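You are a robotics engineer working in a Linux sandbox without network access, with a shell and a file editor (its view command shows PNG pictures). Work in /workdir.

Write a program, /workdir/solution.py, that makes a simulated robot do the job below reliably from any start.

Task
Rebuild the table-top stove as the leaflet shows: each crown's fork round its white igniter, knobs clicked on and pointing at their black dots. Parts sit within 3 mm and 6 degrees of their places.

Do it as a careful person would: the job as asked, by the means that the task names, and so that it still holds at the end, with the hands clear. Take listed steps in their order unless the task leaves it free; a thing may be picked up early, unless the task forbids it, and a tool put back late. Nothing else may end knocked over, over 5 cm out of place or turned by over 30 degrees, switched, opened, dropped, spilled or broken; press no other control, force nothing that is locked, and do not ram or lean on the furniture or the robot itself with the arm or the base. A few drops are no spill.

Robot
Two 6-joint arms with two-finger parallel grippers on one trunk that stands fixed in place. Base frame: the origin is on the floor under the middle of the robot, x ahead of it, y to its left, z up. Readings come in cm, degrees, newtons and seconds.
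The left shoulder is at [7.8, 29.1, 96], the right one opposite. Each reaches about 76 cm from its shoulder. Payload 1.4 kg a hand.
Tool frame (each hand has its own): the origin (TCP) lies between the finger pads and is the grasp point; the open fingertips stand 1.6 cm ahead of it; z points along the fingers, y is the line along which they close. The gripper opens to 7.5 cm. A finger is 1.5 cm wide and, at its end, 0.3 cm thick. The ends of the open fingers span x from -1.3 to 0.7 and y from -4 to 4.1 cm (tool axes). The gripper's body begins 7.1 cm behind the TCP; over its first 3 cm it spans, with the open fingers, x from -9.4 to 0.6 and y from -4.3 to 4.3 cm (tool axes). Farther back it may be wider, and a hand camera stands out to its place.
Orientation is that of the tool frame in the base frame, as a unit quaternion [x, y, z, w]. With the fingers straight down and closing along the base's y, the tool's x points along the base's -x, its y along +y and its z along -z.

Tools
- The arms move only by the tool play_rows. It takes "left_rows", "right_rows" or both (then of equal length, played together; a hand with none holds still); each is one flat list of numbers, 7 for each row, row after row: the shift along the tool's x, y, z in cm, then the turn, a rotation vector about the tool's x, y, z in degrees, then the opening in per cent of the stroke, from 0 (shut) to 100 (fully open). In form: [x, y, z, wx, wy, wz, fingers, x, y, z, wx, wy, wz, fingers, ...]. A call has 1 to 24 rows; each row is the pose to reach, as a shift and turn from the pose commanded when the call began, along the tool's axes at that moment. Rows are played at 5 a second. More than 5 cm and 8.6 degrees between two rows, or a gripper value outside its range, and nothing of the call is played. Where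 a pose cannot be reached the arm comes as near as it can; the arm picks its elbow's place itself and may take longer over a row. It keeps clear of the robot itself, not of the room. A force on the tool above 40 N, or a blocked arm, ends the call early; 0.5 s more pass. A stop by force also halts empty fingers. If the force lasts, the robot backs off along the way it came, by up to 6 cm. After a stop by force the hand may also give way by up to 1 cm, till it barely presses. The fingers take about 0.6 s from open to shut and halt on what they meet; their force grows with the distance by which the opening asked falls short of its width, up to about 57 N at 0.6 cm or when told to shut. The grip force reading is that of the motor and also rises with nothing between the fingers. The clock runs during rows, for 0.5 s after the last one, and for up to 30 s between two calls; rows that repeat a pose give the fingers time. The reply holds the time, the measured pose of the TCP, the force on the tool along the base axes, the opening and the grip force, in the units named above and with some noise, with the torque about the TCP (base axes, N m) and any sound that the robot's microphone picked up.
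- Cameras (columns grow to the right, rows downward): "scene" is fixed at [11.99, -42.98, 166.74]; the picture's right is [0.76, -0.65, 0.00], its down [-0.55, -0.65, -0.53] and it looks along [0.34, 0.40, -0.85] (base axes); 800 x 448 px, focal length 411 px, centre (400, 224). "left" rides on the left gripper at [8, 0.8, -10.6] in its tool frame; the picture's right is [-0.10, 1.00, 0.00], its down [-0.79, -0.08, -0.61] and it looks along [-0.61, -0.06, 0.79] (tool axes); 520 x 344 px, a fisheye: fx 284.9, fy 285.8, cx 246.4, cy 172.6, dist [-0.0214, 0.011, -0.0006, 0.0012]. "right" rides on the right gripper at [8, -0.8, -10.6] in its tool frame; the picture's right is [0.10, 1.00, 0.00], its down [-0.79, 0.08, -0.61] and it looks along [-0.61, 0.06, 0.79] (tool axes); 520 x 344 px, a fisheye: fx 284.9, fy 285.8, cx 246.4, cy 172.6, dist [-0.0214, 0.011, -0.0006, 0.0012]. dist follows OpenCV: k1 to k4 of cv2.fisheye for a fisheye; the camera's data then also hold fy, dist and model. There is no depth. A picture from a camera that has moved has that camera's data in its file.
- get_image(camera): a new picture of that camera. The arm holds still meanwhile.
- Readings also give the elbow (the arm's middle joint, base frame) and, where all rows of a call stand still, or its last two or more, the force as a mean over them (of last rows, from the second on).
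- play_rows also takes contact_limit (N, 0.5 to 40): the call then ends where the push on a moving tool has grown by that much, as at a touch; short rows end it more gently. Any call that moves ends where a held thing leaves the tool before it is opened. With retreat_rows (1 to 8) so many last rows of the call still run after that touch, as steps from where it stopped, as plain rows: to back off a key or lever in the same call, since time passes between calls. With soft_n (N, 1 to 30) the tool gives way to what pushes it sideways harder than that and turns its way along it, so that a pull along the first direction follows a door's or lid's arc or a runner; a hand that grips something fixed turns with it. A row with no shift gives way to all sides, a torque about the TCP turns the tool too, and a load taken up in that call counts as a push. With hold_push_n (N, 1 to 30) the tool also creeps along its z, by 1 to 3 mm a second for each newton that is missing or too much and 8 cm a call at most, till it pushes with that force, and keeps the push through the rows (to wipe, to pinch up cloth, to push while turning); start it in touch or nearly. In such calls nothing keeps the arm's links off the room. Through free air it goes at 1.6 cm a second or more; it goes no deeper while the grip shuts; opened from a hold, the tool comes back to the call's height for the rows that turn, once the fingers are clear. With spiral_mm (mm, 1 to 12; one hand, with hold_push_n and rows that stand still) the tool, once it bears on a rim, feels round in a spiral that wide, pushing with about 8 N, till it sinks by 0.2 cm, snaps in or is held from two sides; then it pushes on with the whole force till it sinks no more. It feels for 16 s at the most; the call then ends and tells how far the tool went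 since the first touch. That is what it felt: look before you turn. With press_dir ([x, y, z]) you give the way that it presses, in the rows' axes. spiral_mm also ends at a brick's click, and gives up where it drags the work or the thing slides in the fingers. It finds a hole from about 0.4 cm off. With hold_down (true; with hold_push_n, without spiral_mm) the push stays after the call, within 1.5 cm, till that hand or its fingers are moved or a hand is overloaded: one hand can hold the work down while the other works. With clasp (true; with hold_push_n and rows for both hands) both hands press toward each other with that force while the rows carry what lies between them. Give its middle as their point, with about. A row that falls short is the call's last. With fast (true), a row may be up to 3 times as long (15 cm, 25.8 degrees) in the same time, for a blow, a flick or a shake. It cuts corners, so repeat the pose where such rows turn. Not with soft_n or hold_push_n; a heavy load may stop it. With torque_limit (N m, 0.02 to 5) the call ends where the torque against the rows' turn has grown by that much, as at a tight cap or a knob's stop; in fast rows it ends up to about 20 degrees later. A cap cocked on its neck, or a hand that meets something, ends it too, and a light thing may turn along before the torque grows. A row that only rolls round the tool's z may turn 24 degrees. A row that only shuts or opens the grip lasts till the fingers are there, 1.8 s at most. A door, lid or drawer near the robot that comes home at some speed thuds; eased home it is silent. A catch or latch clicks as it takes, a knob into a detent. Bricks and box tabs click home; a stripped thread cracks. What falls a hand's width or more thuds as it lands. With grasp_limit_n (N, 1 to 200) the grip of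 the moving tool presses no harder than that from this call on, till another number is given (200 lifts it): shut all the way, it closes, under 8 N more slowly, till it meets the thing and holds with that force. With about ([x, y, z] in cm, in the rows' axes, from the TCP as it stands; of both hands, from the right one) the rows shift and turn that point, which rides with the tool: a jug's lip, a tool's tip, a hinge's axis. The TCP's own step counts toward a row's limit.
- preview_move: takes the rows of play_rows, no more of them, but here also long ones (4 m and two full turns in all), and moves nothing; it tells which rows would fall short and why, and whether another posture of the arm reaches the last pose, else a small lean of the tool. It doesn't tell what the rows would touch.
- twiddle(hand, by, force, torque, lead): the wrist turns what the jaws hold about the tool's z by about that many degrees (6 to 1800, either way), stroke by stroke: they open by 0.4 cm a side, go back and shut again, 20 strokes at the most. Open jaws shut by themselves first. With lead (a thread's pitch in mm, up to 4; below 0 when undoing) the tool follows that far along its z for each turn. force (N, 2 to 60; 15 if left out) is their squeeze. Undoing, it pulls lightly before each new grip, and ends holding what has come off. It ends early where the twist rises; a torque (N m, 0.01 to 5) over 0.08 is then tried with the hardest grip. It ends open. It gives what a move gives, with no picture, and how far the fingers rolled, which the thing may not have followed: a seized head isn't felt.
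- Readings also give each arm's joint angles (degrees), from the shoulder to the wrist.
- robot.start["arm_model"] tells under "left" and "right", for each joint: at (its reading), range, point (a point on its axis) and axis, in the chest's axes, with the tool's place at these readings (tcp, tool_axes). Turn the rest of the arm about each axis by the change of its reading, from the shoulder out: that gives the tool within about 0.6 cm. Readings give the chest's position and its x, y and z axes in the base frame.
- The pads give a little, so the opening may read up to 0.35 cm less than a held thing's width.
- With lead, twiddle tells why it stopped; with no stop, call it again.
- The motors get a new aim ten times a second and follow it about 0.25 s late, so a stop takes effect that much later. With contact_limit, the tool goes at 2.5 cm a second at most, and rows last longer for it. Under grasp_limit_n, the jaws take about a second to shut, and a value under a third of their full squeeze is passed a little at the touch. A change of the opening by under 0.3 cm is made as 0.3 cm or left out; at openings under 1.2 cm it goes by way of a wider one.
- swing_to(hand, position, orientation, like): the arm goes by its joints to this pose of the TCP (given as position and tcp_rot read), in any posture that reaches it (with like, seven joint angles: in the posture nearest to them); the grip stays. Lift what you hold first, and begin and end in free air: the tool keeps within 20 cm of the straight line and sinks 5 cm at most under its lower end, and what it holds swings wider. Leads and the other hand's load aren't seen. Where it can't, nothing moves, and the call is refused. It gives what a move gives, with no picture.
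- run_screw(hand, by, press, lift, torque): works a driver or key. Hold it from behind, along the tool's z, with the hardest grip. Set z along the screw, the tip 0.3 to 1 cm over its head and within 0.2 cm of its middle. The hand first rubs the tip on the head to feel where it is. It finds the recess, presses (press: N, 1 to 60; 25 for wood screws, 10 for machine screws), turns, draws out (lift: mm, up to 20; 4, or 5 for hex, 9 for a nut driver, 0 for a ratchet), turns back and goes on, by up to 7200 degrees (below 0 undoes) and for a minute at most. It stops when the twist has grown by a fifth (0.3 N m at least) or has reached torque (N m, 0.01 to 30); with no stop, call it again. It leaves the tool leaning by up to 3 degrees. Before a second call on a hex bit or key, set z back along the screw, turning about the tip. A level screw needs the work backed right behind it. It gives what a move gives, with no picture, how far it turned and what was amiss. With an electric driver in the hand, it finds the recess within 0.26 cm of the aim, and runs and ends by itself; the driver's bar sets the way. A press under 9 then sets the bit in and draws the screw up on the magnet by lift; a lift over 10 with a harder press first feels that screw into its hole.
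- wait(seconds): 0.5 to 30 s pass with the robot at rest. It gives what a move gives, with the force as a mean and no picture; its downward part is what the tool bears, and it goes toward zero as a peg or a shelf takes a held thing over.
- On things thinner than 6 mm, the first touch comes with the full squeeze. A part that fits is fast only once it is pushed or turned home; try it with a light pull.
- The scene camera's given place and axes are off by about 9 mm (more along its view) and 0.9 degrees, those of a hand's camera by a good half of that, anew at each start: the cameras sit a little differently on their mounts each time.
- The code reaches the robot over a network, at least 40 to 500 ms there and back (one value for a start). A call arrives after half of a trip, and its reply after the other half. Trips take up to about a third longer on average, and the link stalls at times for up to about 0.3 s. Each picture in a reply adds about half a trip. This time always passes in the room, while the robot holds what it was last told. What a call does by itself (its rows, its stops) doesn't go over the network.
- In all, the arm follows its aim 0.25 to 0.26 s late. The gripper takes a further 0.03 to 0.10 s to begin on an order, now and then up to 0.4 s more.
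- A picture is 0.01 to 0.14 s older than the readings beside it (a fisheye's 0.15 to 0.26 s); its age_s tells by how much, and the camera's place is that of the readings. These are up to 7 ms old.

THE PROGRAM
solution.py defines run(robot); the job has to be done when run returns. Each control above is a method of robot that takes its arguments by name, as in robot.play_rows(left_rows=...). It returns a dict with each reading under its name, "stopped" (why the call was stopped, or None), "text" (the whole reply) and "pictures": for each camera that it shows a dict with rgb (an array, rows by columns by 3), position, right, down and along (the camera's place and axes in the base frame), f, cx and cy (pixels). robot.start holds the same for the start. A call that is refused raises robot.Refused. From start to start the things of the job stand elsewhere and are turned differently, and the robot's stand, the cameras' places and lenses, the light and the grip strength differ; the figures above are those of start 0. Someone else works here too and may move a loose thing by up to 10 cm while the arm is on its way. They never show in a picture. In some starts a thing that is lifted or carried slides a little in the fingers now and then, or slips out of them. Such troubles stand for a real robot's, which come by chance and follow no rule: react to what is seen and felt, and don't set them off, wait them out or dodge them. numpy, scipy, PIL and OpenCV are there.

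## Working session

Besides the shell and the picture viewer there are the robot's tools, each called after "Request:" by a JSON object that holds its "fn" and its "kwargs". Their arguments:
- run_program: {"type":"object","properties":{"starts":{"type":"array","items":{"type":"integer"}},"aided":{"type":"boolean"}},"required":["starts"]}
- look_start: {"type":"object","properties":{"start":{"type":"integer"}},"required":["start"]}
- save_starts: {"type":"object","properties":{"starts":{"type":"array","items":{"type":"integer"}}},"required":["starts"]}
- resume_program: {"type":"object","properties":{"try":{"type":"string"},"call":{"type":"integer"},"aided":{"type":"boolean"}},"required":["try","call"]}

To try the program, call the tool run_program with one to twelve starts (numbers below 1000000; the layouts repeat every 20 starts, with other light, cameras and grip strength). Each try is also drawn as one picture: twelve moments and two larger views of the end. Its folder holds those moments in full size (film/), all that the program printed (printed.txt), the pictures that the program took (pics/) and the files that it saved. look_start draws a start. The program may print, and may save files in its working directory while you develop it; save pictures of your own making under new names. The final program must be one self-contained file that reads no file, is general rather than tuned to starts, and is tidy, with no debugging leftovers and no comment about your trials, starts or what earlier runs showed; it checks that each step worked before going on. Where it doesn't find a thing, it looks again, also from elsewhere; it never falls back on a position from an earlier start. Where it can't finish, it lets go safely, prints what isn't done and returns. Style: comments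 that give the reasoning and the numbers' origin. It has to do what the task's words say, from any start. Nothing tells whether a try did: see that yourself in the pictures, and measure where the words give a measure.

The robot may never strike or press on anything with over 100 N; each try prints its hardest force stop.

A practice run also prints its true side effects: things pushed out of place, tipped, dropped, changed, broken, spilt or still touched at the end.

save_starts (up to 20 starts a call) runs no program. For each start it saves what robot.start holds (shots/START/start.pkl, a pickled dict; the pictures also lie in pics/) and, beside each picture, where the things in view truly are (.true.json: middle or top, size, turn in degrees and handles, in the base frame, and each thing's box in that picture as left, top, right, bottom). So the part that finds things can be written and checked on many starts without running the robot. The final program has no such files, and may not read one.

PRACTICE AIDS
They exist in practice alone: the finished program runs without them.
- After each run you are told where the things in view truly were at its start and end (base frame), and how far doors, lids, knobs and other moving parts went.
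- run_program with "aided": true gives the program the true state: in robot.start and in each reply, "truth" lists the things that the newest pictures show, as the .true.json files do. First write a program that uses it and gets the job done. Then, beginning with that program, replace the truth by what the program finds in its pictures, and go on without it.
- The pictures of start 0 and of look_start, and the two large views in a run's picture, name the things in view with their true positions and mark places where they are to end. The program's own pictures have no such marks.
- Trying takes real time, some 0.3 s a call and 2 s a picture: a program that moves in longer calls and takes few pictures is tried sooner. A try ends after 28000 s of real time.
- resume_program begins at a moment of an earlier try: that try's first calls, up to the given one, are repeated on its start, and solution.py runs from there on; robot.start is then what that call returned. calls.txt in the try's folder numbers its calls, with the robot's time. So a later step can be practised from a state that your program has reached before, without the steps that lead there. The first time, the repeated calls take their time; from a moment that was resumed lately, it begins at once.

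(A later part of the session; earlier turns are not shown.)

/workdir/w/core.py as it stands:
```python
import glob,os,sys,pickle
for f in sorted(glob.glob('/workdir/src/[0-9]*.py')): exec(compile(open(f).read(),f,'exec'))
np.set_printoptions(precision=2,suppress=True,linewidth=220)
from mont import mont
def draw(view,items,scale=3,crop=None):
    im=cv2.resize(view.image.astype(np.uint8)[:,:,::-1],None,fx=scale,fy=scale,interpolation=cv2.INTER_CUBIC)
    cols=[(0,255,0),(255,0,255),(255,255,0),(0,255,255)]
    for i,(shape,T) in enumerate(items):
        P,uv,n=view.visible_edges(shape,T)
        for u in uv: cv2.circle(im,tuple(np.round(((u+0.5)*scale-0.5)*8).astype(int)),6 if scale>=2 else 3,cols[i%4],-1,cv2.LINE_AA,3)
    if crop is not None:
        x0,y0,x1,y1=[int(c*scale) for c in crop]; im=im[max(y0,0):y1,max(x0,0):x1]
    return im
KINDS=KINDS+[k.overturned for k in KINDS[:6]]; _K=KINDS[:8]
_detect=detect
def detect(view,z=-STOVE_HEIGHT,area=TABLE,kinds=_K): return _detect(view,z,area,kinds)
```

```bash
cd /workdir && cat src/50_job.py
```

```text
# ----------------------------------------------------------------------------------------------
# The job.
# ----------------------------------------------------------------------------------------------

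# The leaflet's order: crowns, discs, pan supports, knobs.
STEPS = [*zip(CROWNS, STATIONS), *zip(DISCS, STATIONS), *itertools.product((SUPPORT, KNOB), STATIONS)]

# Poses of the left hand in the base frame (x, y, z, heading, tilt); the right hand's are their mirror images.
OVERVIEWS = [(38, 10, 104, -12, 15), (42, 14, 100, -30, 25), (40, 22, 102, -20, 20), (36, 4, 102, -30, 10)]
REST = (28, 42, 100, 0, 0)  # beside the table, out of the other arm's way

# Spots to look at (x, y in the stove's frame, left half): the table round the stove; its top and the far corners.
SIGHTS, MORE_SIGHTS = [(-19, 6), (-21, 31), (-8, 35), (8, 33)], [(-5, 4), (0, 15), (19, 33)]
STOVE_TOP = (-12, 12, -23, 23)

# Shifts (along and across the hand's heading) for further tries at a seat. A low camera tells
# distances less well than directions, so these go mainly along the heading.
PECKS = [(0, 0), (0.12, 0), (-0.12, 0), (0, 0.1), (0, -0.1), (0.24, 0), (-0.24, 0), (0.36, 0), (-0.36, 0)]
ALLOWED = (0.27, 0.27, 5, 5)  # sideways, height, lean, turn: the task's 3 mm and 6 degrees, less the camera's doubt


def mirrored(side, x, y, z, heading, tilt):
    return pose((x, side * y, z), leaning(side * heading, tilt))


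def raised(T, height):
    return shifted(T, (0, 0, height))


class Job:
    def __init__(self, robot):
        self.arms = [Arm(robot, 'left'), Arm(robot, 'right')]
        self.active = None           # the arm that is over the table
        self.loose, self.seated, self.given_up = [], {}, set()
        self.origin = None           # the tool's pose when it took the part that it holds
        self.last_seen = {}          # for each kind, where one of them went missing

    def parts(self, but=None):
        return [part for part in (*self.loose, *self.seated.values()) if part is not but]

    def obstacles(self, but=None):
        return Obstacles(self.parts(but))

    # Getting about

    def way(self, arm, q):
        """Joint readings on an arch to q that rises and draws in just far enough to clear everything."""
        s, obstacles, ways = np.linspace(0, 1, 41)[:, None], self.obstacles(), []
        shares = s * s * (3 - 2 * s)
        direct = np.array([arm.tool(joints) for joints in arm.q + shares * (q - arm.q)])
        heights = direct[:, 2, 3:]
        dip = np.maximum(0, heights[0] + shares * (heights[-1] - heights[0]) - heights)
        inward = unit((arm.turret() - direct[:, :3, 3]) * (1, 1, 0))
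        upward = (0, 0, 1) + 0.2 * inward  # a stretched arm has to draw in a little to rise
        steep, gentle = (1 - (2 * s - 1) ** power for power in (10, 4))
        arches = [((dip + lift * steep) * upward + tuck * gentle * inward, 0.1 * lift + 0.04 * tuck)
                  for lift, tuck in itertools.product((0, 1.5, 3, 4.5, 6, 9, 13, 18), (0, 2, 5, 9, 14, 20))]
        for shifts, cost in [(0, 0.05), *arches]:
            tools = direct.copy()
            tools[:, :3, 3] += shifts
            joints, spare, margin = arm.solve(tools)
            if ways and (spare[1:-1].min() < 0.1 or margin.min() < min(8, margin[0] - 1, margin[-1] - 1)):
                continue
            room = obstacles.round_hand(tools, max(arm.width, arm.opening * STROKE / 100))
            if arm.held:
                room = np.minimum(room, obstacles.round_load(arm.held, tools))
            # The soft joints lag by a cm or so, which matters less where the hand is slow: at both ends.
            ends = [room[i] - 0.2 + 0.4 * norm(tools[:, :2, 3] - tools[i, :2, 3]) for i in (0, -1)]
            lack = np.maximum(0, np.minimum(2.8, np.minimum(*ends)) - room)
            ways.append((cost + (lack ** 2).sum() + np.maximum(0, -margin).sum(), joints))
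        return CubicSpline(s[:, 0], min(ways, key=lambda way: way[0])[1])

    def travel(self, arm, q):
        if self.active not in (None, arm):
            self.park()
        self.active = arm
        if arm.adrift:
            arm.swing(arm.q)
        arm.follow(self.way(arm, q), 0.75 if arm.held else 1.0)

    def park(self):
        arm = self.active
        if arm:
            self.travel(arm, joints_for(arm.side, mirrored(arm.side, *REST))[0])
            self.active = None

    def rise(self, arm, height):
        """Lifts the hand straight up, drawing it in a little if the arm is too stretched for that."""
        tool = arm.tool()
        goals = [shifted(tool, (-back, 0, height)) for back in (0, 0.3, 0.6, 1.2)]
        arm.move(next(filter(arm.reaches, goals), goals[0]), pace=0.5)

    # Looking

    def look(self, arm):
        view = arm.picture()
        arm.fix(view, self.parts())
        return view

    def lose(self, part):
        self.loose = [other for other in self.loose if other is not part]
        self.last_seen[part.kind.proper] = part.place[:2, 3]

    def scan(self, view, fallen=None):
        """Brings the list of loose parts up to date. A fallen kind is looked for on the stove too."""
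        bare = view.without(self.loose)
        found = detect(bare)
        for z in (0, PLATE_TOP) if fallen else ():
            found += [new for new in detect(bare, z, STOVE_TOP, [fallen]) if not any(map(new.overlaps, found))]
        for old in self.loose:
            rivals = [new for new in found if new.overlaps(old)]
            if rivals and type(rivals[0].kind) is type(old.kind) and rivals[0].apart(old) < 1.5:
                old.learn(rivals[0])
                found.remove(rivals[0])
                continue
            # Glare can hide a part from the search, so its outline is tried once more where it lay.
            there = refine(view, old, (0.4, 0.4, 0.2, 0.5, 0.5, 3), 8)
            if rivals or (there.shown > 0.85 and there.distance < 34 and there.support < PART_SEEN):
                self.lose(old)
        self.loose += found

    def survey(self, x, y, aside=0, fallen=None):
        """Looks down on a spot as steeply as an arm can, with the heading turned aside by so much."""
        arm = self.active if self.active and abs(y) < 4 else self.arms[int(y < 0)]
        heading = bearing((x, y) - arm.turret()[:2]) + arm.side * aside
        for tilt in range(5, 55, 5):
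            # What lies 17 cm ahead of the fingers shows in the middle of the picture's free half.
            goal = pose((x, y, -STOVE_HEIGHT), leaning(heading, tilt)) @ pose((0, 0, -17))
            if arm.reaches(goal) and self.obstacles().round_hand(goal, STROKE) > 2.5:
                arm.opening = 100.0
                self.travel(arm, arm.joints(goal))
                view = self.look(arm)
                self.scan(view, fallen)
                return view

    def explore(self):
        """Finds the stove with each arm's camera, from one high place after another, and the parts round it."""
        self.loose = []
        for arm in self.arms[::-1]:
            self.park()
            for place in OVERVIEWS:
                arm.swing(joints_for(arm.side, mirrored(arm.side, *place))[0])
                self.active, view = arm, arm.picture()
                arm.fit_mount(view)
                arm.find_stove(view, self.parts())
                if arm.oriented:
                    break
            else:
                raise Setback(f'the {arm.name} camera does not find the stove')
            arm.fix(view, self.parts())
            self.scan(view)
            for x, y in SIGHTS:
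                self.survey(x, arm.side * y)

    def search(self, kind, aside):
        """Looks round till all parts of this kind are known, beginning where one was last seen."""
        x, y = self.last_seen.get(kind, (-18, 0))
        spots = [(a, side * b) for a, b in SIGHTS + MORE_SIGHTS for side in (1, -1)]
        for spot in [(x, y), *sorted(spots, key=lambda spot: (spot[1] * y < 0, np.hypot(spot[0] - x, spot[1] - y)))]:
            if sum(part.kind.proper is kind for part in self.parts()) < sum(step[0] is kind for step in STEPS):
                self.survey(*spot, aside, kind if kind in self.last_seen else None)

    def close_up(self, view, part):
        """Measures a part in a near picture; its size there also tells the table's height."""
        near = refine(view, part.at(part.level()), (0.25, 0.25, 0.25, 0.7, 0.7, 3), 10)
        if near.support < PART_SEEN:
            self.lose(part)
            raise Setback(f'the {part.kind.name} is not where it was')
        part.place = near.level()

    def inspect(self, arm):
        """Looks at the held part and at the stove in one picture. Gives the part in the stove's frame."""
        kind = arm.held.kind
        if not arm.grips(kind):
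            raise Setback(f'the {kind.name} is no longer in the grip')
        if not arm.fit_load(self.look(arm)):
            raise Setback(f'the {kind.name} cannot be made out in the grip')
        return arm.held.at(arm.tool() @ arm.held.place)

    def sitting(self, view, part):
        """How a part that was let go at this pose has come to sit."""
        firm = (0.15, 0.15, 0.15, 2, 2, 3)
        near = refine(view, part, firm, 8)
        if near.support < 0.65:
            rough = refine(view, part, (0.7, 0.7, 0.6, 7, 7, 9), 22, 60)
            far = max((refine(view, guess, firm, 6) for guess in (rough, aligned(view, near))), key=lambda fitted: fitted.support)
            if far.support > near.support + 0.12:
                return far
        return near

    def approve(self, view, part, home):
        """Gives the part if a picture shows it sitting in its place. If it sits askew, it counts as loose again."""
        part = self.sitting(view, part.at(home))
        if part.support < 0.35:
            self.lose(part)
            raise Setback(f'the {part.kind.name} is not seen in its seat')
        if (np.abs(part.misfit(home)) > ALLOWED).any():
            self.loose.append(part)
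            raise Setback(f'the {part.kind.name} sits askew')
        return part

    def review(self):
        """Looks once more at the topmost parts of each station, as later work may have shifted them."""
        for station in sorted(STATIONS, key=lambda y: -y * self.active.side if self.active else y):
            steps = [step for step in STEPS if step in self.seated and step[1] == station]
            view = self.survey(0, station) if steps else None
            for step in [step for step in steps if step[0] is not KNOB][-1:] + [step for step in steps if step[0] is KNOB]:
                if view:
                    part = self.seated.pop(step)
                    self.seated[step] = self.approve(view, part, step[0].home(station))

    # Handling

    def take(self, plan):
        arm, part, kind, planned = plan.arm, plan.part, plan.part.kind, plan.part.level()
        arm.opening = min(100.0, 100 * (kind.width + 2 * kind.approach) / STROKE)
        self.travel(arm, arm.joints(raised(planned @ plan.taking, HOVER)))
        view, part.distance = self.look(arm), np.inf
        self.scan(view)
        if part not in self.loose or part.kind is not kind or abs(part.misfit(planned)[3]) > 12:
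            raise Setback(f'the {kind.name} does not lie as it was seen before')
        self.close_up(view, part)
        arm.move(raised(part.place @ plan.taking, 0.3), 0.35)
        for tries_left in (3, 2, 1, 0):
            self.close_up(self.look(arm), part)
            miss = (part.place @ plan.taking - arm.tool())[:3, 3]
            if norm(miss) < (0.22 if tries_left else 0.45):
                break
            if not tries_left:
                raise Setback(f'the fingers do not get to the {kind.name}')
            arm.move(part.place @ plan.taking, 0.15, upward=1.0)
        place = inverse(arm.tool()) @ part.place @ plan.taking @ inverse(plan.holding)
        arm.fingers(0)
        if not arm.grips(kind):
            raise Setback(f'the fingers closed to {arm.width} cm, which is not the {kind.name}')
        self.loose.remove(part)
        arm.hold(part, place)
        self.origin = arm.tool()
        if kind is KNOB and any(norm((part.place - kind.home(y))[:3, 3]) < 0.6 for y in STATIONS):
            self.pull_off(arm)
        self.rise(arm, HOVER)

    def pull_off(self, arm):
        """Pulls a knob off its spindle, harder step by step, so that the arm springs up no more than it must."""
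        height = arm.tool()[2, 3]
        for force in range(4, 32, 3):
            arm.press([(0, 0, force)] * 2)
            if arm.tool()[2, 3] - height > 1.5 + 0.05 * force:  # the links bend by 0.5 mm for each N
                return
        arm.press([(0, 0, f) for f in range(28, -1, -4)])
        raise Setback('the knob does not come off')

    def let_go(self, arm):
        """Hands the part's weight over, so that the arm doesn't spring up, then opens and rises."""
        kind = arm.held.kind
        arm.press([(0, 0, -kind.weight)])
        arm.held = None
        arm.fingers(kind.width + 1.4 * kind.approach)
        self.rise(arm, HOVER)

    def lower(self, arm, spot):
        """Lowers the part from a little over a spot till it stands there, and leaves it."""
        arm.move(raised(spot, 0.6) @ inverse(arm.held.place), 0.4)
        arm.move(raised(spot, -0.4) @ inverse(arm.held.place), pace=0.15, free=False)
        arm.press([(0, 0, -2 - arm.held.kind.weight)] * 2)
        part = arm.held.at(upright(*(arm.tool() @ arm.held.place)[:2, 3], spot[2, 3], yaw_of(spot)))
        self.loose.append(part)
        self.let_go(arm)

    def set_down(self, arm, spot):
        kind = arm.held.kind
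        self.travel(arm, arm.joints(raised(spot, HOVER) @ inverse(arm.held.place)))
        view = self.look(arm)
        arm.fit_load(view)
        self.scan(view)
        if self.obstacles().round_part(kind, spot) < 0:
            raise Setback(f'something now lies where the {kind.name} was to be set down')
        self.lower(arm, spot)

    def tip_over(self, arm, part, tilt):
        """Stands an overturned part on its edge, leaning past the upright, and lets it drop onto its foot."""
        (cost,), (tool,) = tippings(part, arm, self.obstacles(), [tilt])
        if not np.isfinite(cost):
            raise Setback(f'there is no room to tip the {part.kind.name}')
        self.travel(arm, arm.joints(raised(tool, HOVER)))
        self.scan(self.look(arm))
        arm.move(tool, 0.3, upward=1.0, pace=0.25)
        self.lose(arm.held.at(arm.tool() @ arm.held.place))
        arm.held = None
        arm.fingers(STROKE)
        self.rise(arm, HOVER)

    def line_up(self, arm, target):
        """Holds the part at a pose over its seat, to within about half the play that the seat leaves."""
        for _ in range(3):
            arm.move(target @ inverse(arm.held.place), 0.08, pace=0.25)
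            if (np.abs(self.inspect(arm).misfit(target)) < (0.12, 0.35, 1.5, 1.5)).all():
                return

    def push_in(self, arm, target):
        """Lowers the part into its seat and rubs it in lightly. Gives the part as it sits then."""
        arm.move(raised(target, -0.1) @ inverse(arm.held.place), pace=0.1, free=False)
        rub = [1.5 * level(a) + (0, 0, -5) for a in range(0, 360, 45)]
        arm.press([(0, 0, -2), (0, 0, -4), *rub, (0, 0, -5), (0, 0, -3), (0, 0, -1)])
        return self.inspect(arm)

    def click(self, arm, home):
        """Presses a knob harder step by step till it clicks. Tells whether it is fast."""
        force = 1
        for more in (9, 13, 17, 21, 26, 32):  # a push fit takes up to 25 N
            if not arm.clicked:
                arm.press([(0, 0, -f) for f in (*np.linspace(force, more, 4)[1:], more)])
                force = more
        arm.press([(0, 0, -f) for f in np.linspace(force, 1, 8)[1:]])
        if not arm.clicked:
            arm.press([(0, 0, f) for f in (1, 2, 3, 4, 4)])  # it takes 5 N or more to pull one off
        return arm.clicked or self.inspect(arm).misfit(home)[1] < 0.25

    def seat(self, arm, home):
        kind = arm.held.kind
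        self.travel(arm, arm.joints(raised(home, HOVER - 0.5) @ inverse(arm.held.place)))
        self.inspect(arm)
        heading = turn(z=bearing(-arm.tool()[:3, 0]))
        for peck in PECKS:
            target = shifted(home, heading[:, :2] @ peck)
            for entry in kind.entries:
                self.line_up(arm, raised(target, entry + 0.35))
            aside, above, lean, turned = self.push_in(arm, target).misfit(home)
            if kind is not KNOB and above < 0.22:
                break
            # A knob clicks on at any turn and is fast from then on, so its turn has to be right by now.
            if kind is KNOB and above < kind.entries[0] - 0.3 and (arm.clicked or abs(turned) < 2.5) and self.click(arm, home):
                break
            self.rise(arm, 1.0)
        else:
            raise Setback(f'the {kind.name} does not go into its seat')
        part = arm.held
        self.let_go(arm)
        return self.approve(self.look(arm), part, home)

    def clear_hand(self, setback):
        """After a setback: puts back what the hand still holds, and gets it clear."""
        print(f'Setback: {setback}.')
        arm = self.active
        if arm:
            arm.mishaps.append(arm.tool())
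        for patient in (True, True, False) if arm else ():  # what is held fast has to be let go where it is
            try:
                if patient and arm.held and arm.grips(arm.held.kind):
                    if norm((arm.tool() - self.origin)[:3, 3]) > 1:
                        self.rise(arm, 2)
                        self.travel(arm, arm.joints(raised(self.origin, HOVER)))
                    self.lower(arm, self.origin @ arm.held.place)
                else:
                    if arm.held:
                        self.lose(arm.held.at(arm.tool() @ arm.held.place))
                    arm.held = None
                    arm.fingers(max(arm.width + 1.0, 2.0))
                    self.rise(arm, 2)
                return
            except Setback as further:
                print(f'Setback: {further}.')

    def bring(self, kind, station):
        """Brings a part of this kind home, by way of other places and over setbacks."""
        asides = [0, 35, -35, 0]
        for _ in range(16):
            try:
                if not all(arm.oriented for arm in self.arms):
                    self.explore()
                self.search(kind, asides[0])
                plans = [plan_for(part, kind.home(station), self.arms, self.obstacles(part))
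                         for part in self.loose if part.kind.proper is kind]
                plan = min(filter(None, plans), key=lambda plan: plan.cost, default=None)
                if not plan:
                    asides.pop(0)
                    if not asides:
                        return
                    # What seems to be in the way may have been misjudged from afar.
                    for part in [part for part in self.loose if part.kind.proper is kind]:
                        self.survey(*part.place[:2, 3], asides[0])
                    continue
                self.take(plan)
                if not plan.final:
                    self.set_down(plan.arm, plan.target)
                elif plan.part.kind is not kind:
                    self.tip_over(plan.arm, plan.part, plan.tilt)
                else:
                    self.seated[kind, station] = self.seat(plan.arm, plan.target)
                    return
            except Setback as setback:
                self.clear_hand(setback)

    def complete(self, steps):
        """Does those of these steps that are still open. Tells whether a second look bears them all out."""
        for index, (kind, station) in enumerate(steps):
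            # A burner is built from the bottom up, so nothing goes over a part that is missing.
            ready = kind is KNOB or all(step in self.seated for step in steps[:index] if step[1] == station)
            if ready and (kind, station) not in self.seated and (kind, station) not in self.given_up:
                self.bring(kind, station)
                if (kind, station) not in self.seated:
                    self.given_up.add((kind, station))
        try:
            self.review()
        except Setback as setback:
            self.clear_hand(setback)
            return False
        return True

    def rebuild(self):
        for count in (3, 6, 9, 12):
            any(self.complete(STEPS[:count]) for _ in range(4))
        for _ in range(3):
            try:
                self.park()
            except Setback as setback:
                self.clear_hand(setback)


def run(robot):
    job = Job(robot)
    job.rebuild()
    for kind, station in STEPS:
        if (kind, station) not in job.seated:
            print(f'Not done: the {kind.name} of the {SIZES[STATIONS.index(station)]} burner.')
```

```bash
cd /workdir && cat w/dbg.py && cat w/t30.py && cat w/ov.py && cat mk.sh && ls runs | tail -30
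```

```text
# ---- development logging (not part of the final program) ----
import pickle, time, traceback, functools, builtins
SPENT = {}; LOG = []; CALLS = []; CTX = []; NPIC = [0]; NCALL = [0]; LAST = {}; LINES = []; BRIEF = []
ALLK = KINDS + [k.overturned for k in KINDS[:6]]
np.set_printoptions(precision=2, suppress=True, linewidth=200)
def P(*a): LINES.append('  ' * len(CTX) + ' '.join(str(x) for x in a))
def print(*a): P(*a); BRIEF.append('c%d ' % NCALL[0] + ' '.join(str(x) for x in a))
def _wrap(cls, name, before=None, after=None, nest=False):
    f = getattr(cls, name, None)
    if f is None: return
    def g(*a, **k):
        if before: before(*a, **k)
        if nest: CTX.append(name)
        try: r = f(*a, **k)
        finally:
            if nest: CTX.pop()
        if after: after(r, *a, **k)
        return r
    setattr(cls, name, g)
class Spy:
    def __init__(s, robot): s._r = robot; s.start = robot.start; s.Refused = robot.Refused
    def __getattr__(s, n):
        f = getattr(s._r, n)
        def g(**k):
            t0 = time.time(); r = f(**k); NCALL[0] += 1; SPENT[n] = SPENT.get(n, 0) + time.time() - t0
            if n == 'get_image': NPIC[0] += 1
            if 'time' in r: LAST['r'] = r
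            if 'truth' in r: LAST['truth'] = r['truth']
            for line in r.get('text', '').split('\n'):
                if 'heard' in line.lower(): (P if 'snap' in line else print)('SOUND', line[:160])
                if 'out of reach' in line: print('SHORT', line[55:200])
            if r.get('stopped'): print('STOP', r['stopped'][11:].replace('the ', ''))
            return r
        return g
_wrap(Arm, 'fit_stove', after=lambda r, *a: LAST.update(m=r))
_wrap(Arm, 'play', after=lambda r, arm, path: CALLS.append(dict(call=NCALL[0], hand=arm.name, ctx=list(CTX), q=arm.q, aim=arm.aim, tool=arm.tool(), width=arm.width, force=LAST['r'][arm.name + '_ft_force'], rows=len(path))))
def _fix(r, arm, view, things):
    m = LAST['m']; r = m.count[0] > 110 and m.support[0] > STOVE_SEEN
    LOG.append(dict(n=NPIC[0], call=NCALL[0], hand=arm.name, ctx=list(CTX), room=view.room, mount=arm.mount, width=arm.width, tool=arm.tool(), q=arm.q, aim=arm.aim,
        things=[(ALLK.index(p.kind), p.place) for p in things], held=arm.held and (ALLK.index(arm.held.kind), arm.held.place), truth=LAST.get('truth'), fixed=r, sup=m.support[0], cnt=m.count[0], u=arm.unknowns.copy()))
    LAST['fix'] = '#%d c%d fix%s %.2f/%d d%.2f' % (NPIC[0], NCALL[0], '' if r else ' NO', m.support[0], m.count[0], norm(m.x[:3]))
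    if not arm.held: P(LAST['fix'])
_wrap(Arm, 'fix', after=_fix)
def _load(r, arm, view, *a):
    T = arm.tool() @ arm.held.place; LOG[-1]['held'] = (ALLK.index(arm.held.kind), arm.held.place); LOG[-1]['taken'] = LAST['taken']
    P(LAST['fix'], 'load%s %.2f' % ('' if r else ' NO', arm.held.support), 'SLID' if arm.taken is not LAST['taken'] else '', unstep(inverse(arm.held.place) @ LAST['taken']).round(1), 'at', T[:3, 3], 'lean %.1f yaw %.1f w %.2f' % (lean_of(T), yaw_of(T), arm.width))
_wrap(Arm, 'fit_load', before=lambda arm, v: LAST.update(taken=arm.taken), after=_load)
def _scan(r, job, view, *a):
    LOG[-1]['found'] = [(ALLK.index(p.kind), p.place) for p in job.loose]; P('loose', len(job.loose), ' '.join('%s(%.0f,%.0f%s)' % (''.join(w[0] for w in p.kind.name.split()), *p.place[:2, 3], '^' if p.place[2, 3] > -2 else '') for p in job.loose))
_wrap(Job, 'scan', after=_scan)
_wrap(Job, 'close_up', after=lambda r, job, view, part: (LOG[-1].update(found=[(ALLK.index(part.kind), part.place)]), P('close', part.place[:3, 3], '%.1f' % yaw_of(part.place), 'miss', (part.place @ LAST['plan'].taking - job.active.tool())[:3, 3])))
def _sit(r, job, view, part):
    LOG[-1].update(found=[(ALLK.index(r.kind), r.place)] + (LOG[-1]['found'] if 'home' in LOG[-1] else []), home=part.place); P('SITS', r.kind.name, '%.2f' % r.support, np.round(r.misfit(part.place), 2))
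_wrap(Job, 'sitting', after=_sit)
_wrap(Job, 'take', nest=True, before=lambda job, p: (LAST.update(plan=p), P('TAKE', p.part.kind.name, p.arm.name, p.part.place[:3, 3], 'tilt %d head %d cost %.1f' % (180 - lean_of(p.holding), bearing(-(p.part.place @ p.taking)[:3, 0]), p.cost), 'final' if p.final else p.target[:2, 3], 'c%d' % NCALL[0])))
for n in ('review', 'tip_over', 'seat', 'set_down', 'clear_hand', 'survey', 'explore', 'click', 'push_in', 'lower', 'let_go'): _wrap(Job, n, nest=True, before=(lambda n: lambda *a, **k: P(n, 'c%d' % NCALL[0], np.round(a[1:4], 0) if n == 'survey' else ''))(n))
_wrap(Arm, 'press', after=lambda r, arm, f: P('press %.0f' % -f[-1][2], (arm.tool() @ arm.held.place)[:3, 3] if arm.held else '', LAST['r'].get(arm.name + '_mean force', LAST['r'][arm.name + '_ft_force'])))
def _pic(r, arm):
    d = unstep(inverse(forward(arm.side, LAST['q0'])) @ forward(arm.side, arm.q)); LAST.setdefault('creep', []).append(d)
_wrap(Arm, 'picture', before=lambda arm: LAST.update(q0=arm.q), after=_pic)
def _way(c, job, arm, q):
    ob = job.obstacles(); tools = np.array([arm.tool(c(s)) for s in np.linspace(0, 1, 41)]); room = ob.round_hand(tools, arm.width)
    if arm.held: room = np.minimum(room, ob.round_load(arm.held, tools))
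    X = tools[:, :3, 3]; far = np.minimum(norm(X[:, :2] - X[0, :2]), norm(X[:, :2] - X[-1, :2])) > 3.5
    if far.any() and room[far].min() < 1.5 or room.min() < min(room[0], room[-1], 1.5) - 0.4: P('TIGHT way %.1f ends %.1f %.1f' % (room.min(), room[0], room[-1]), X[0].round(), X[-1].round(), 'at', X[room.argmin()].round())
_wrap(Job, 'way', after=_way)
_run = run
def run(robot):
    t0 = time.time()
    try: _run(Spy(robot))
    except Exception: print(traceback.format_exc())
    finally:
        pickle.dump(dict(log=LOG, calls=CALLS, creep=LAST.get('creep'), truth=robot.start.get('truth')), open('log.pkl', 'wb'))
        open('log.txt', 'w').write('\n'.join(LINES) + '\n')
        builtins.print(' | '.join(b.replace('Setback: the ', '')[:60] for b in BRIEF if 'did not get there' not in b)[:700]); builtins.print('calls', NCALL[0], 'pics', NPIC[0], 'robot time', LAST['r']['time'], 'real %.0f' % (time.time() - t0))
# replay scan on logged pictures
from ov import *
def things_of(e):
    return [Part(KINDS[k],p.copy()) for k,p in e['things']]
def dressed(e,pics,parts):
    v=View(picture(pics[e['n']-1])); v.room=e['room']; hand=inverse(e['mount'])
    v.blockers=[(hand_shape(e['width']),hand),(STOVE,v.room),(LEAFLET,v.room)]+[(p.shape,v.room@p.place) for p in parts]
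    return v
if __name__=='__main__':
    run,L,pics=load(sys.argv[1]); name=sys.argv[2]
    for n in map(int,sys.argv[3:]):
        e=[e for e in L['log'] if e['n']==n][-1]; parts=things_of(e); v=dressed(e,pics,parts)
        loose=[p for p in parts if p.place[2,3]<-2]
        found=detect(v.without(loose))
        print('#',n,'eye',inverse(v.room)[:3,3],[(p.kind.name,p.place[:3,3].round(1),round(p.support,2)) for p in found])
        for old in loose:
            if name in old.kind.name:
                t=refine(v,old,(0.4,0.4,0.2,0.5,0.5,3),8); t2=refine(v,old,(0.4,0.4,0.2,0.5,0.5,3),16,40)
                print('  ',old.kind.name,old.place[:3,3],'->',t.place[:3,3],'sup %.2f shown %.2f d %.1f'%(t.support,t.shown,t.distance),'| wide',t2.place[:3,3],'%.2f'%t2.support)
# usage: ov.py RUN n1 n2 ... [-z zoom] [-raw]
from core import *
import json
def load(run):
    run=sorted(glob.glob('/workdir/runs/%s*'%run))[0]
    L=pickle.load(open(run+'/log.pkl','rb'))
    pics=[f for f in sorted(glob.glob(run+'/pics/*.png'),key=lambda f:int(os.path.basename(f).split('_')[0])) if not os.path.basename(f).startswith('000_')]
    return run,L,pics
def picture(f):
    d=json.load(open(f[:-4]+'.json')); d['rgb']=cv2.imread(f)[:,:,::-1].copy(); return d
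def view_of(e,pics):
    v=View(picture(pics[e['n']-1])); v.room=e['room']; hand=inverse(e['mount'])
    v.blockers=[(hand_shape(e['width']),hand),(STOVE,v.room),(LEAFLET,v.room)]+[(KINDS[k].shape,v.room@p) for k,p in e['things']]
    if e['held']: v.blockers.append((KINDS[e['held'][0]].shape,hand@e['held'][1]))
    return v
if __name__=='__main__':
    a=sys.argv[1:]; raw='-raw' in a; z=float(a[a.index('-z')+1]) if '-z' in a else 0
    ns=[int(x) for x in a[1:(a.index('-z') if '-z' in a else None)] if x[0]!='-']
    run,L,pics=load(a[0]); ims=[]
    for n in ns:
        e=[e for e in L['log'] if e['n']==n][-1]; v=view_of(e,pics); hand=inverse(e['mount'])
        items=[(STOVE,v.room)]+([(KINDS[e['held'][0]].shape,hand@e['held'][1])] if e['held'] else [])+[(KINDS[k].shape,v.room@p) for k,p in e.get('found',[])]
        if z:
            u=v.pixels(carry(hand,(0.3,0,1.0))); w,h=int(380/z),int(250/z); u=np.round(u)
            im=draw(v,[] if raw else items,z,(u[0]-w,u[1]-h,u[0]+w,u[1]+h))
        else: im=draw(v,[] if raw else items,1.5)
        im=np.ascontiguousarray(im[::-1,::-1]); cv2.putText(im,'#%d'%n,(5,20),0,0.7,(0,255,255),2); ims.append(im)
    H=max(i.shape[0] for i in ims); W=max(i.shape[1] for i in ims); ims=[np.pad(i,((0,H-i.shape[0]),(0,W-i.shape[1]),(0,0))) for i in ims]
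    if len(ims)>1 and len(ims)%2: ims.append(0*ims[0])
    cv2.imwrite('/workdir/w/a.png',np.vstack([np.hstack(ims[i:i+2]) for i in range(0,len(ims),2)]))
#!/bin/sh
cd /workdir && cat src/*.py w/dbg.py $* > solution.py && python -m py_compile solution.py
014_start12
014_start13
014_start14
014_start15
014_start16
014_start17
014_start18
014_start19
014_start4
014_start6
014_start9
015_start9
016_start1
016_start12
016_start13
016_start14
016_start15
016_start16
016_start17
016_start18
016_start19
016_start4
016_start6
016_start8
017_start8
018_start13
019_start2
019_start7
020_start2
021_start2
```

```bash
cd /workdir && for s in 17 15 18; do echo "=== $s"; grep -n -B6 'Setback' runs/016_start$s/log.txt | cut -c1-190 | head -90; done
```

```text
=== 17
138-  #54 c237 fix 0.71/427 d0.07
139-  SITS large disc 0.71 [ 0.05 -0.    0.62  0.  ]
140-TAKE medium disc right [ -8.39 -30.08  -4.77] tilt 30 head 15 cost 2.8 final c237
141-  #55 c241 fix 0.59/495 d0.21
142-  loose 8 k(-20,-13) k(-20,-20) sd(-24,-32) ps(22,-34) ps(9,33) ps(-12,33) k(-20,20) md(-0,-27)
143-clear_hand c241 
144:  Setback: the medium disc does not lie as it was seen before.
--
163-TAKE small disc left [-23.96 -31.77  -4.75] tilt 40 head -89 cost 6.2 final c274
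164-  #63 c279 fix NO 0.00/0 d0.00
165-  loose 7 k(-20,-13) k(-20,-20) sd(-24,-32) ps(22,-34) ps(9,33) ps(-12,33) k(-20,20)
166-  close [-24.12 -32.01  -4.72] -0.0 miss [-0.24 -0.02 -4.66]
167-  #64 c282 fix NO 0.00/0 d0.00
168-clear_hand c282 
169:  Setback: the small disc is not where it was.
--
171-  #65 c289 fix 0.60/354 d0.17
172-  loose 7 k(-20,-13) k(-20,-20) ps(22,-34) ps(9,33) ps(-12,33) k(-20,20) sd(-24,-32)
173-TAKE small disc left [-24.05 -31.72  -4.73] tilt 40 head -75 cost 6.3 final c289
174-  #66 c294 fix NO 0.00/0 d0.00
175-  loose 7 k(-20,-13) k(-20,-20) ps(22,-34) ps(9,33) ps(-12,33) k(-20,20) sd(-24,-32)
176-clear_hand c294 
177:  Setback: the small disc is not where it was.
=== 15
266-  #104 c475 fix 0.66/269 d0.08
267-  SITS knob 0.81 [0.07 0.07 0.23 0.1 ]
268-TAKE knob right [-17.1  -18.26  -4.74] tilt 14 head -77 cost 2.5 final c475
269-  #105 c479 fix 0.75/126 d0.21
270-  loose 3 k(-17,-21) k(-18,-15) k(-17,-18)
271-clear_hand c479 
272:  Setback: the knob is not where it was.
--
293-  #111 c511 fix 0.66/307 d0.07
294-  SITS knob 0.85 [0.07 0.06 0.7  0.45]
295-TAKE knob right [-16.61 -21.49  -4.75] tilt 19 head -33 cost 1.9 final c511
296-  #112 c514 fix NO 0.81/61 d0.16
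297-  loose 1 k(-17,-22)
298-clear_hand c514 
299:  Setback: the knob does not lie as it was seen before.
=== 18
28-    #10 c31 fix 0.78/302 d0.18
29-    loose 12 ld(-13,-27) k(-19,22) lc(-18,9) mc(-18,-0) sc(-17,-7) k(-19,-16) md(-6,-36) k(-21,-23) sd(-16,-35) ps(16,-33) ps(-13,35) ps(4,34)
30-TAKE large crown right [-18.34   9.4   -4.72] tilt 46 head -41 cost 8.5 final c31
31-  #11 c35 fix 0.52/757 d0.91
32-  loose 12 ld(-13,-27) k(-19,22) mc(-18,-0) sc(-17,-7) k(-19,-17) md(-6,-36) k(-21,-23) sd(-16,-35) ps(16,-33) ps(-13,35) ps(4,34) lc(-20,12)
33-clear_hand c35 
34:  Setback: the large crown does not lie as it was seen before.
--
54-  #21 c80 fix 0.66/321 d0.06
55-  SITS large crown 0.86 [ 0.01  0.03  0.16 -0.  ]
56-TAKE medium crown right [-17.43  -0.12  -4.81] tilt 14 head 35 cost 9.0 [-20.   0.] c80
57-  #22 c84 fix 0.68/220 d0.50
58-  loose 11 ld(-13,-27) k(-19,22) mc(-18,-0) sc(-17,-7) k(-19,-16) md(-6,-36) k(-21,-23) sd(-16,-35) ps(16,-33) ps(-13,35) ps(4,34)
59-clear_hand c84 
60:  Setback: the medium crown does not lie as it was seen before.
61-TAKE medium crown right [-17.56  -0.19  -4.76] tilt 30 head 123 cost 8.7 final c86
62-  #23 c89 fix 0.56/179 d0.28
63-  loose 11 ld(-13,-27) k(-19,22) mc(-18,-0) sc(-16,-7) k(-19,-16) md(-6,-36) k(-21,-23) sd(-16,-35) ps(16,-33) ps(-13,35) ps(4,34)
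64-clear_hand c89 
65:  Setback: the medium crown does not lie as it was seen before.
--
120-TAKE large disc right [-13.19 -27.06  -4.75] tilt 46 head -29 cost 6.1 final c190
121-  #45 c193 fix 0.56/301 d0.83
122-  loose 9 ld(-13,-27) k(-19,22) k(-19,-16) md(-5,-36) k(-21,-23) sd(-15,-35) ps(15,-33) ps(-13,35) ps(4,34)
123-  close [-13.29 -27.21  -4.6 ] 0.0 miss [-0.69 -0.08 -5.57]
124-  #46 c197 fix NO 0.75/54 d0.37
125-clear_hand c197 
126:  Setback: the large disc is not where it was.
--
155-  #59 c259 fix 0.63/145 d0.27
156-  SITS large disc 0.73 [0.09 0.   0.65 0.  ]
157-TAKE medium disc right [ -5.74 -35.61  -4.74] tilt 25 head -30 cost 2.1 final c259
158-  #60 c262 fix NO 0.74/82 d0.72
159-  loose 7 k(-19,22) k(-19,-16) k(-21,-23) sd(-15,-35) ps(16,-33) ps(-13,35) ps(4,34)
160-clear_hand c262 
161:  Setback: the medium disc does not lie as it was seen before.
--
231-  #92 c407 fix 0.68/651 d0.03
232-  SITS pan support 0.69 [0.07 0.01 0.12 0.61]
233-TAKE pan support right [-13.23  34.89  -4.75] tilt 41 head 36 cost 6.2 final c407
234-  #93 c412 fix NO 0.62/71 d0.72
235-  loose 4 k(-19,22) k(-19,-16) k(-21,-23) ps(16,-33)
236-clear_hand c412 
237:  Setback: the pan support does not lie as it was seen before.
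--
239-  #94 c419 fix 0.76/366 d0.18
240-  loose 5 k(-19,22) k(-19,-16) k(-21,-23) ps(16,-33) ps(-13,35)
241-TAKE pan support right [-13.22  34.91  -4.72] tilt 40 head 51 cost 8.2 final c419
242-  #95 c424 fix NO 0.77/11 d0.43
243-  loose 4 k(-19,22) k(-19,-16) k(-21,-23) ps(16,-33)
244-clear_hand c424 
245:  Setback: the pan support does not lie as it was seen before.
--
247-  #96 c431 fix 0.77/379 d0.10
248-  loose 5 k(-19,22) k(-19,-16) k(-21,-23) ps(16,-33) ps(-13,35)
249-TAKE pan support right [-13.23  34.9   -4.77] tilt 41 head 36 cost 8.7 final c431
250-  #97 c436 fix NO 0.54/75 d0.85
251-  loose 4 k(-19,22) k(-19,-16) k(-21,-23) ps(16,-33)
252-clear_hand c436 
253:  Setback: the pan support does not lie as it was seen before.
```

```bash
cd /workdir/w && python ov.py 016_start18 22 23 46 60 93 95 && cp a.png a1.png && sed -n 1,30p ../runs/016_start18/log.txt | cut -c1-170; sed -n 231,275p ../runs/016_start18/log.txt | cut -c1-170
```

```text
explore c0 
  #1 c3 fix 0.61/1051 d0.07
  loose 5 ld(-13,-27) k(-19,22) lc(-18,9) mc(-18,-0) sc(-17,-7)
  survey c3 [-19  -6]
    #2 c6 fix 0.63/610 d0.57
    loose 7 ld(-13,-27) k(-19,22) lc(-18,9) mc(-18,-0) sc(-17,-7) k(-19,-16) sd(-6,-34)
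  survey c6 [-21 -31]
    #3 c9 fix 0.61/632 d0.75
    loose 9 ld(-13,-27) k(-19,22) lc(-18,9) mc(-18,-0) sc(-17,-7) k(-19,-16) md(-6,-36) k(-21,-23) sd(-16,-35)
  survey c9 [ -8 -35]
    #4 c12 fix 0.68/468 d0.40
    loose 10 ld(-13,-27) k(-19,22) lc(-18,9) mc(-18,-0) sc(-17,-7) k(-19,-16) md(-6,-36) k(-21,-23) sd(-16,-35) ps(16,-33)
  survey c12 [  8 -33]
    #5 c15 fix 0.76/274 d0.30
    loose 10 ld(-13,-27) k(-19,22) lc(-18,9) mc(-18,-0) sc(-17,-7) k(-19,-16) md(-6,-36) k(-21,-23) sd(-16,-35) ps(16,-33)
  #6 c19 fix 0.69/899 d0.03
  loose 11 ld(-13,-27) k(-19,22) lc(-18,9) mc(-18,-0) sc(-17,-7) k(-19,-16) md(-6,-36) k(-21,-23) sd(-16,-35) ps(16,-33) ps(-13,35)
  survey c19 [-19   6]
    #7 c22 fix 0.74/690 d0.56
    loose 11 ld(-13,-27) k(-19,22) lc(-18,9) mc(-18,-0) sc(-17,-7) k(-19,-16) md(-6,-36) k(-21,-23) sd(-16,-35) ps(16,-33) ps(-13,35)
  survey c22 [-21  31]
    #8 c25 fix 0.72/227 d0.42
    loose 11 ld(-13,-27) k(-19,22) lc(-18,9) mc(-18,-0) sc(-17,-7) k(-19,-16) md(-6,-36) k(-21,-23) sd(-16,-35) ps(16,-33) ps(-13,35)
  survey c25 [-8 35]
    #9 c28 fix 0.79/544 d0.50
    loose 12 ld(-13,-27) k(-19,22) lc(-18,9) mc(-18,-0) sc(-17,-7) k(-19,-16) md(-6,-36) k(-21,-23) sd(-16,-35) ps(16,-33) ps(-13,35) ps(4,34)
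  survey c28 [ 8 33]
    #10 c31 fix 0.78/302 d0.18
    loose 12 ld(-13,-27) k(-19,22) lc(-18,9) mc(-18,-0) sc(-17,-7) k(-19,-16) md(-6,-36) k(-21,-23) sd(-16,-35) ps(16,-33) ps(-13,35) ps(4,34)
TAKE large crown right [-18.34   9.4   -4.72] tilt 46 head -41 cost 8.5 final c31
  #92 c407 fix 0.68/651 d0.03
  SITS pan support 0.69 [0.07 0.01 0.12 0.61]
TAKE pan support right [-13.23  34.89  -4.75] tilt 41 head 36 cost 6.2 final c407
  #93 c412 fix NO 0.62/71 d0.72
  loose 4 k(-19,22) k(-19,-16) k(-21,-23) ps(16,-33)
clear_hand c412 
  Setback: the pan support does not lie as it was seen before.
survey c414 [-13.  35.   0.]
  #94 c419 fix 0.76/366 d0.18
  loose 5 k(-19,22) k(-19,-16) k(-21,-23) ps(16,-33) ps(-13,35)
TAKE pan support right [-13.22  34.91  -4.72] tilt 40 head 51 cost 8.2 final c419
  #95 c424 fix NO 0.77/11 d0.43
  loose 4 k(-19,22) k(-19,-16) k(-21,-23) ps(16,-33)
clear_hand c424 
  Setback: the pan support does not lie as it was seen before.
survey c426 [-13.  35.   0.]
  #96 c431 fix 0.77/379 d0.10
  loose 5 k(-19,22) k(-19,-16) k(-21,-23) ps(16,-33) ps(-13,35)
TAKE pan support right [-13.23  34.9   -4.77] tilt 41 head 36 cost 8.7 final c431
  #97 c436 fix NO 0.54/75 d0.85
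  loose 4 k(-19,22) k(-19,-16) k(-21,-23) ps(16,-33)
clear_hand c436 
  Setback: the pan support does not lie as it was seen before.
survey c438 [-13.  35.   0.]
  #98 c443 fix 0.78/372 d0.04
  loose 5 k(-19,22) k(-19,-16) k(-21,-23) ps(16,-33) ps(-13,35)
TAKE pan support right [ 15.66 -33.24  -4.78] tilt 52 head 13 cost 9.7 final c443
  #99 c447 fix NO 0.59/68 d0.77
  loose 5 k(-19,22) k(-19,-16) k(-21,-23) ps(16,-34) ps(-13,35)
  close [ 15.92 -33.86  -4.93] 73.4 miss [ 0.22 -0.54 -4.77]
  #100 c450 fix NO 0.62/45 d0.89
  close [ 15.86 -34.18  -4.94] 73.0 miss [-0.19 -0.32 -0.67]
  #101 c454 fix NO 0.64/27 d0.82
  close [ 15.88 -34.15  -4.9 ] 73.1 miss [0.01 0.12 0.13]
seat c456 
  #102 c460 fix 0.64/495 d0.30 load 0.59  [ 0.   0.1 -0.   0.3 -0.   0.3] at [  3.06 -14.12   4.1 ] lean 0.3 yaw 89.4 w 0.68
  #103 c465 fix 0.57/414 d0.08 load 0.60  [ 0.   0.1 -0.   0.1 -0.1  0.3] at [  3.04 -14.     0.89] lean 0.2 yaw 90.2 w 0.68
  push_in c465 
    press 1 [  3.02 -13.97  -0.03] [0.0, -0.4, -0.6]
    #104 c469 fix 0.54/409 d0.11 load 0.65  [ 0.   0.1 -0.   0.  -0.2  0.2] at [  3.01 -13.93   0.02] lean 0.2 yaw 90.0 w 0.68
  let_go c469 
    press 2 [  2.99 -13.85  -0.04] [-0.9, 0.0, 0.8]
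  #105 c474 fix 0.54/546 d0.07
  SITS pan support 0.59 [ 0.11 -0.    0.26  0.2 ]
TAKE pan support right [-13.25  34.91  -4.73] tilt 46 head 21 cost 9.7 final c474
```

View /workdir/w/a.png

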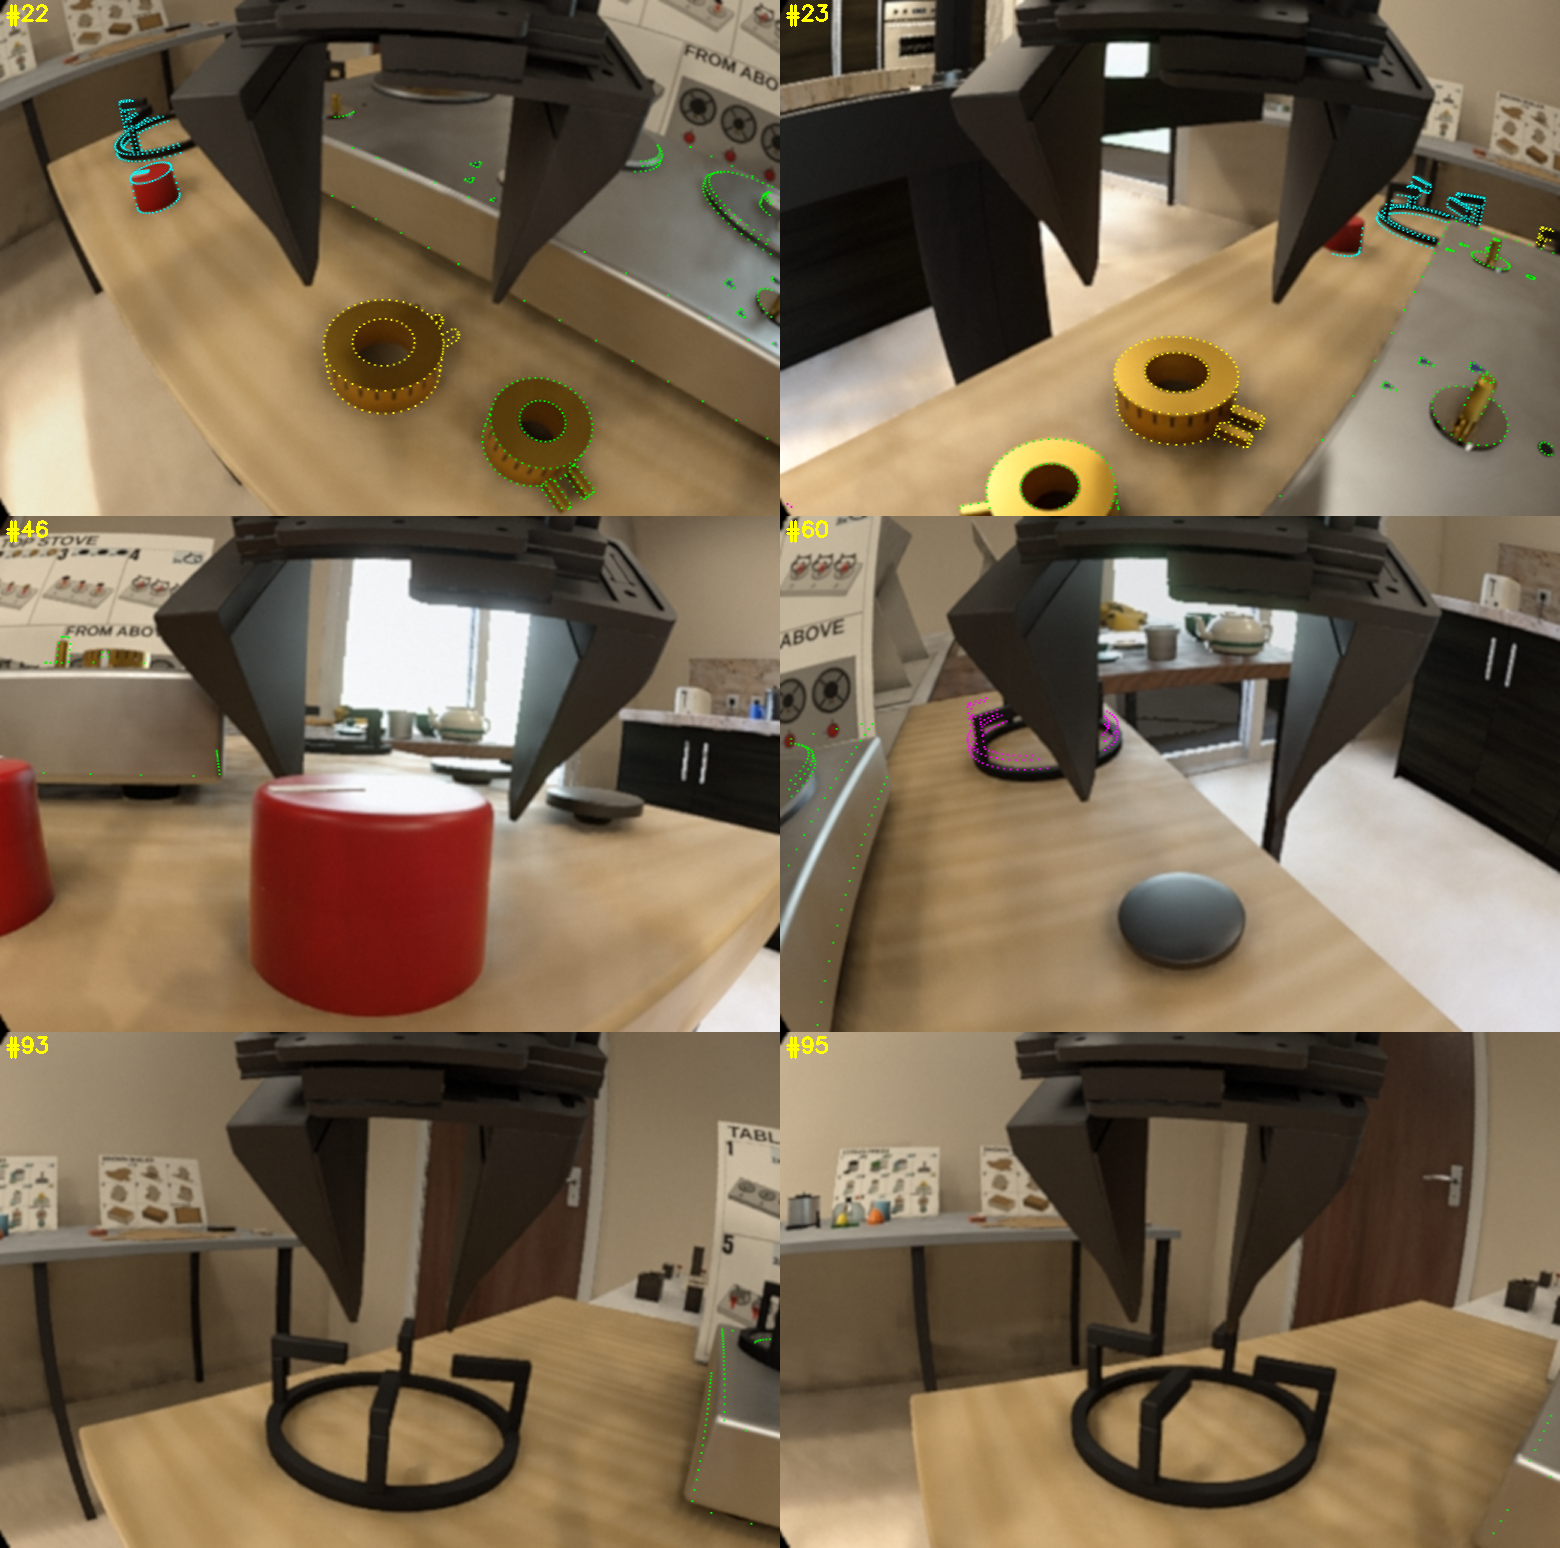

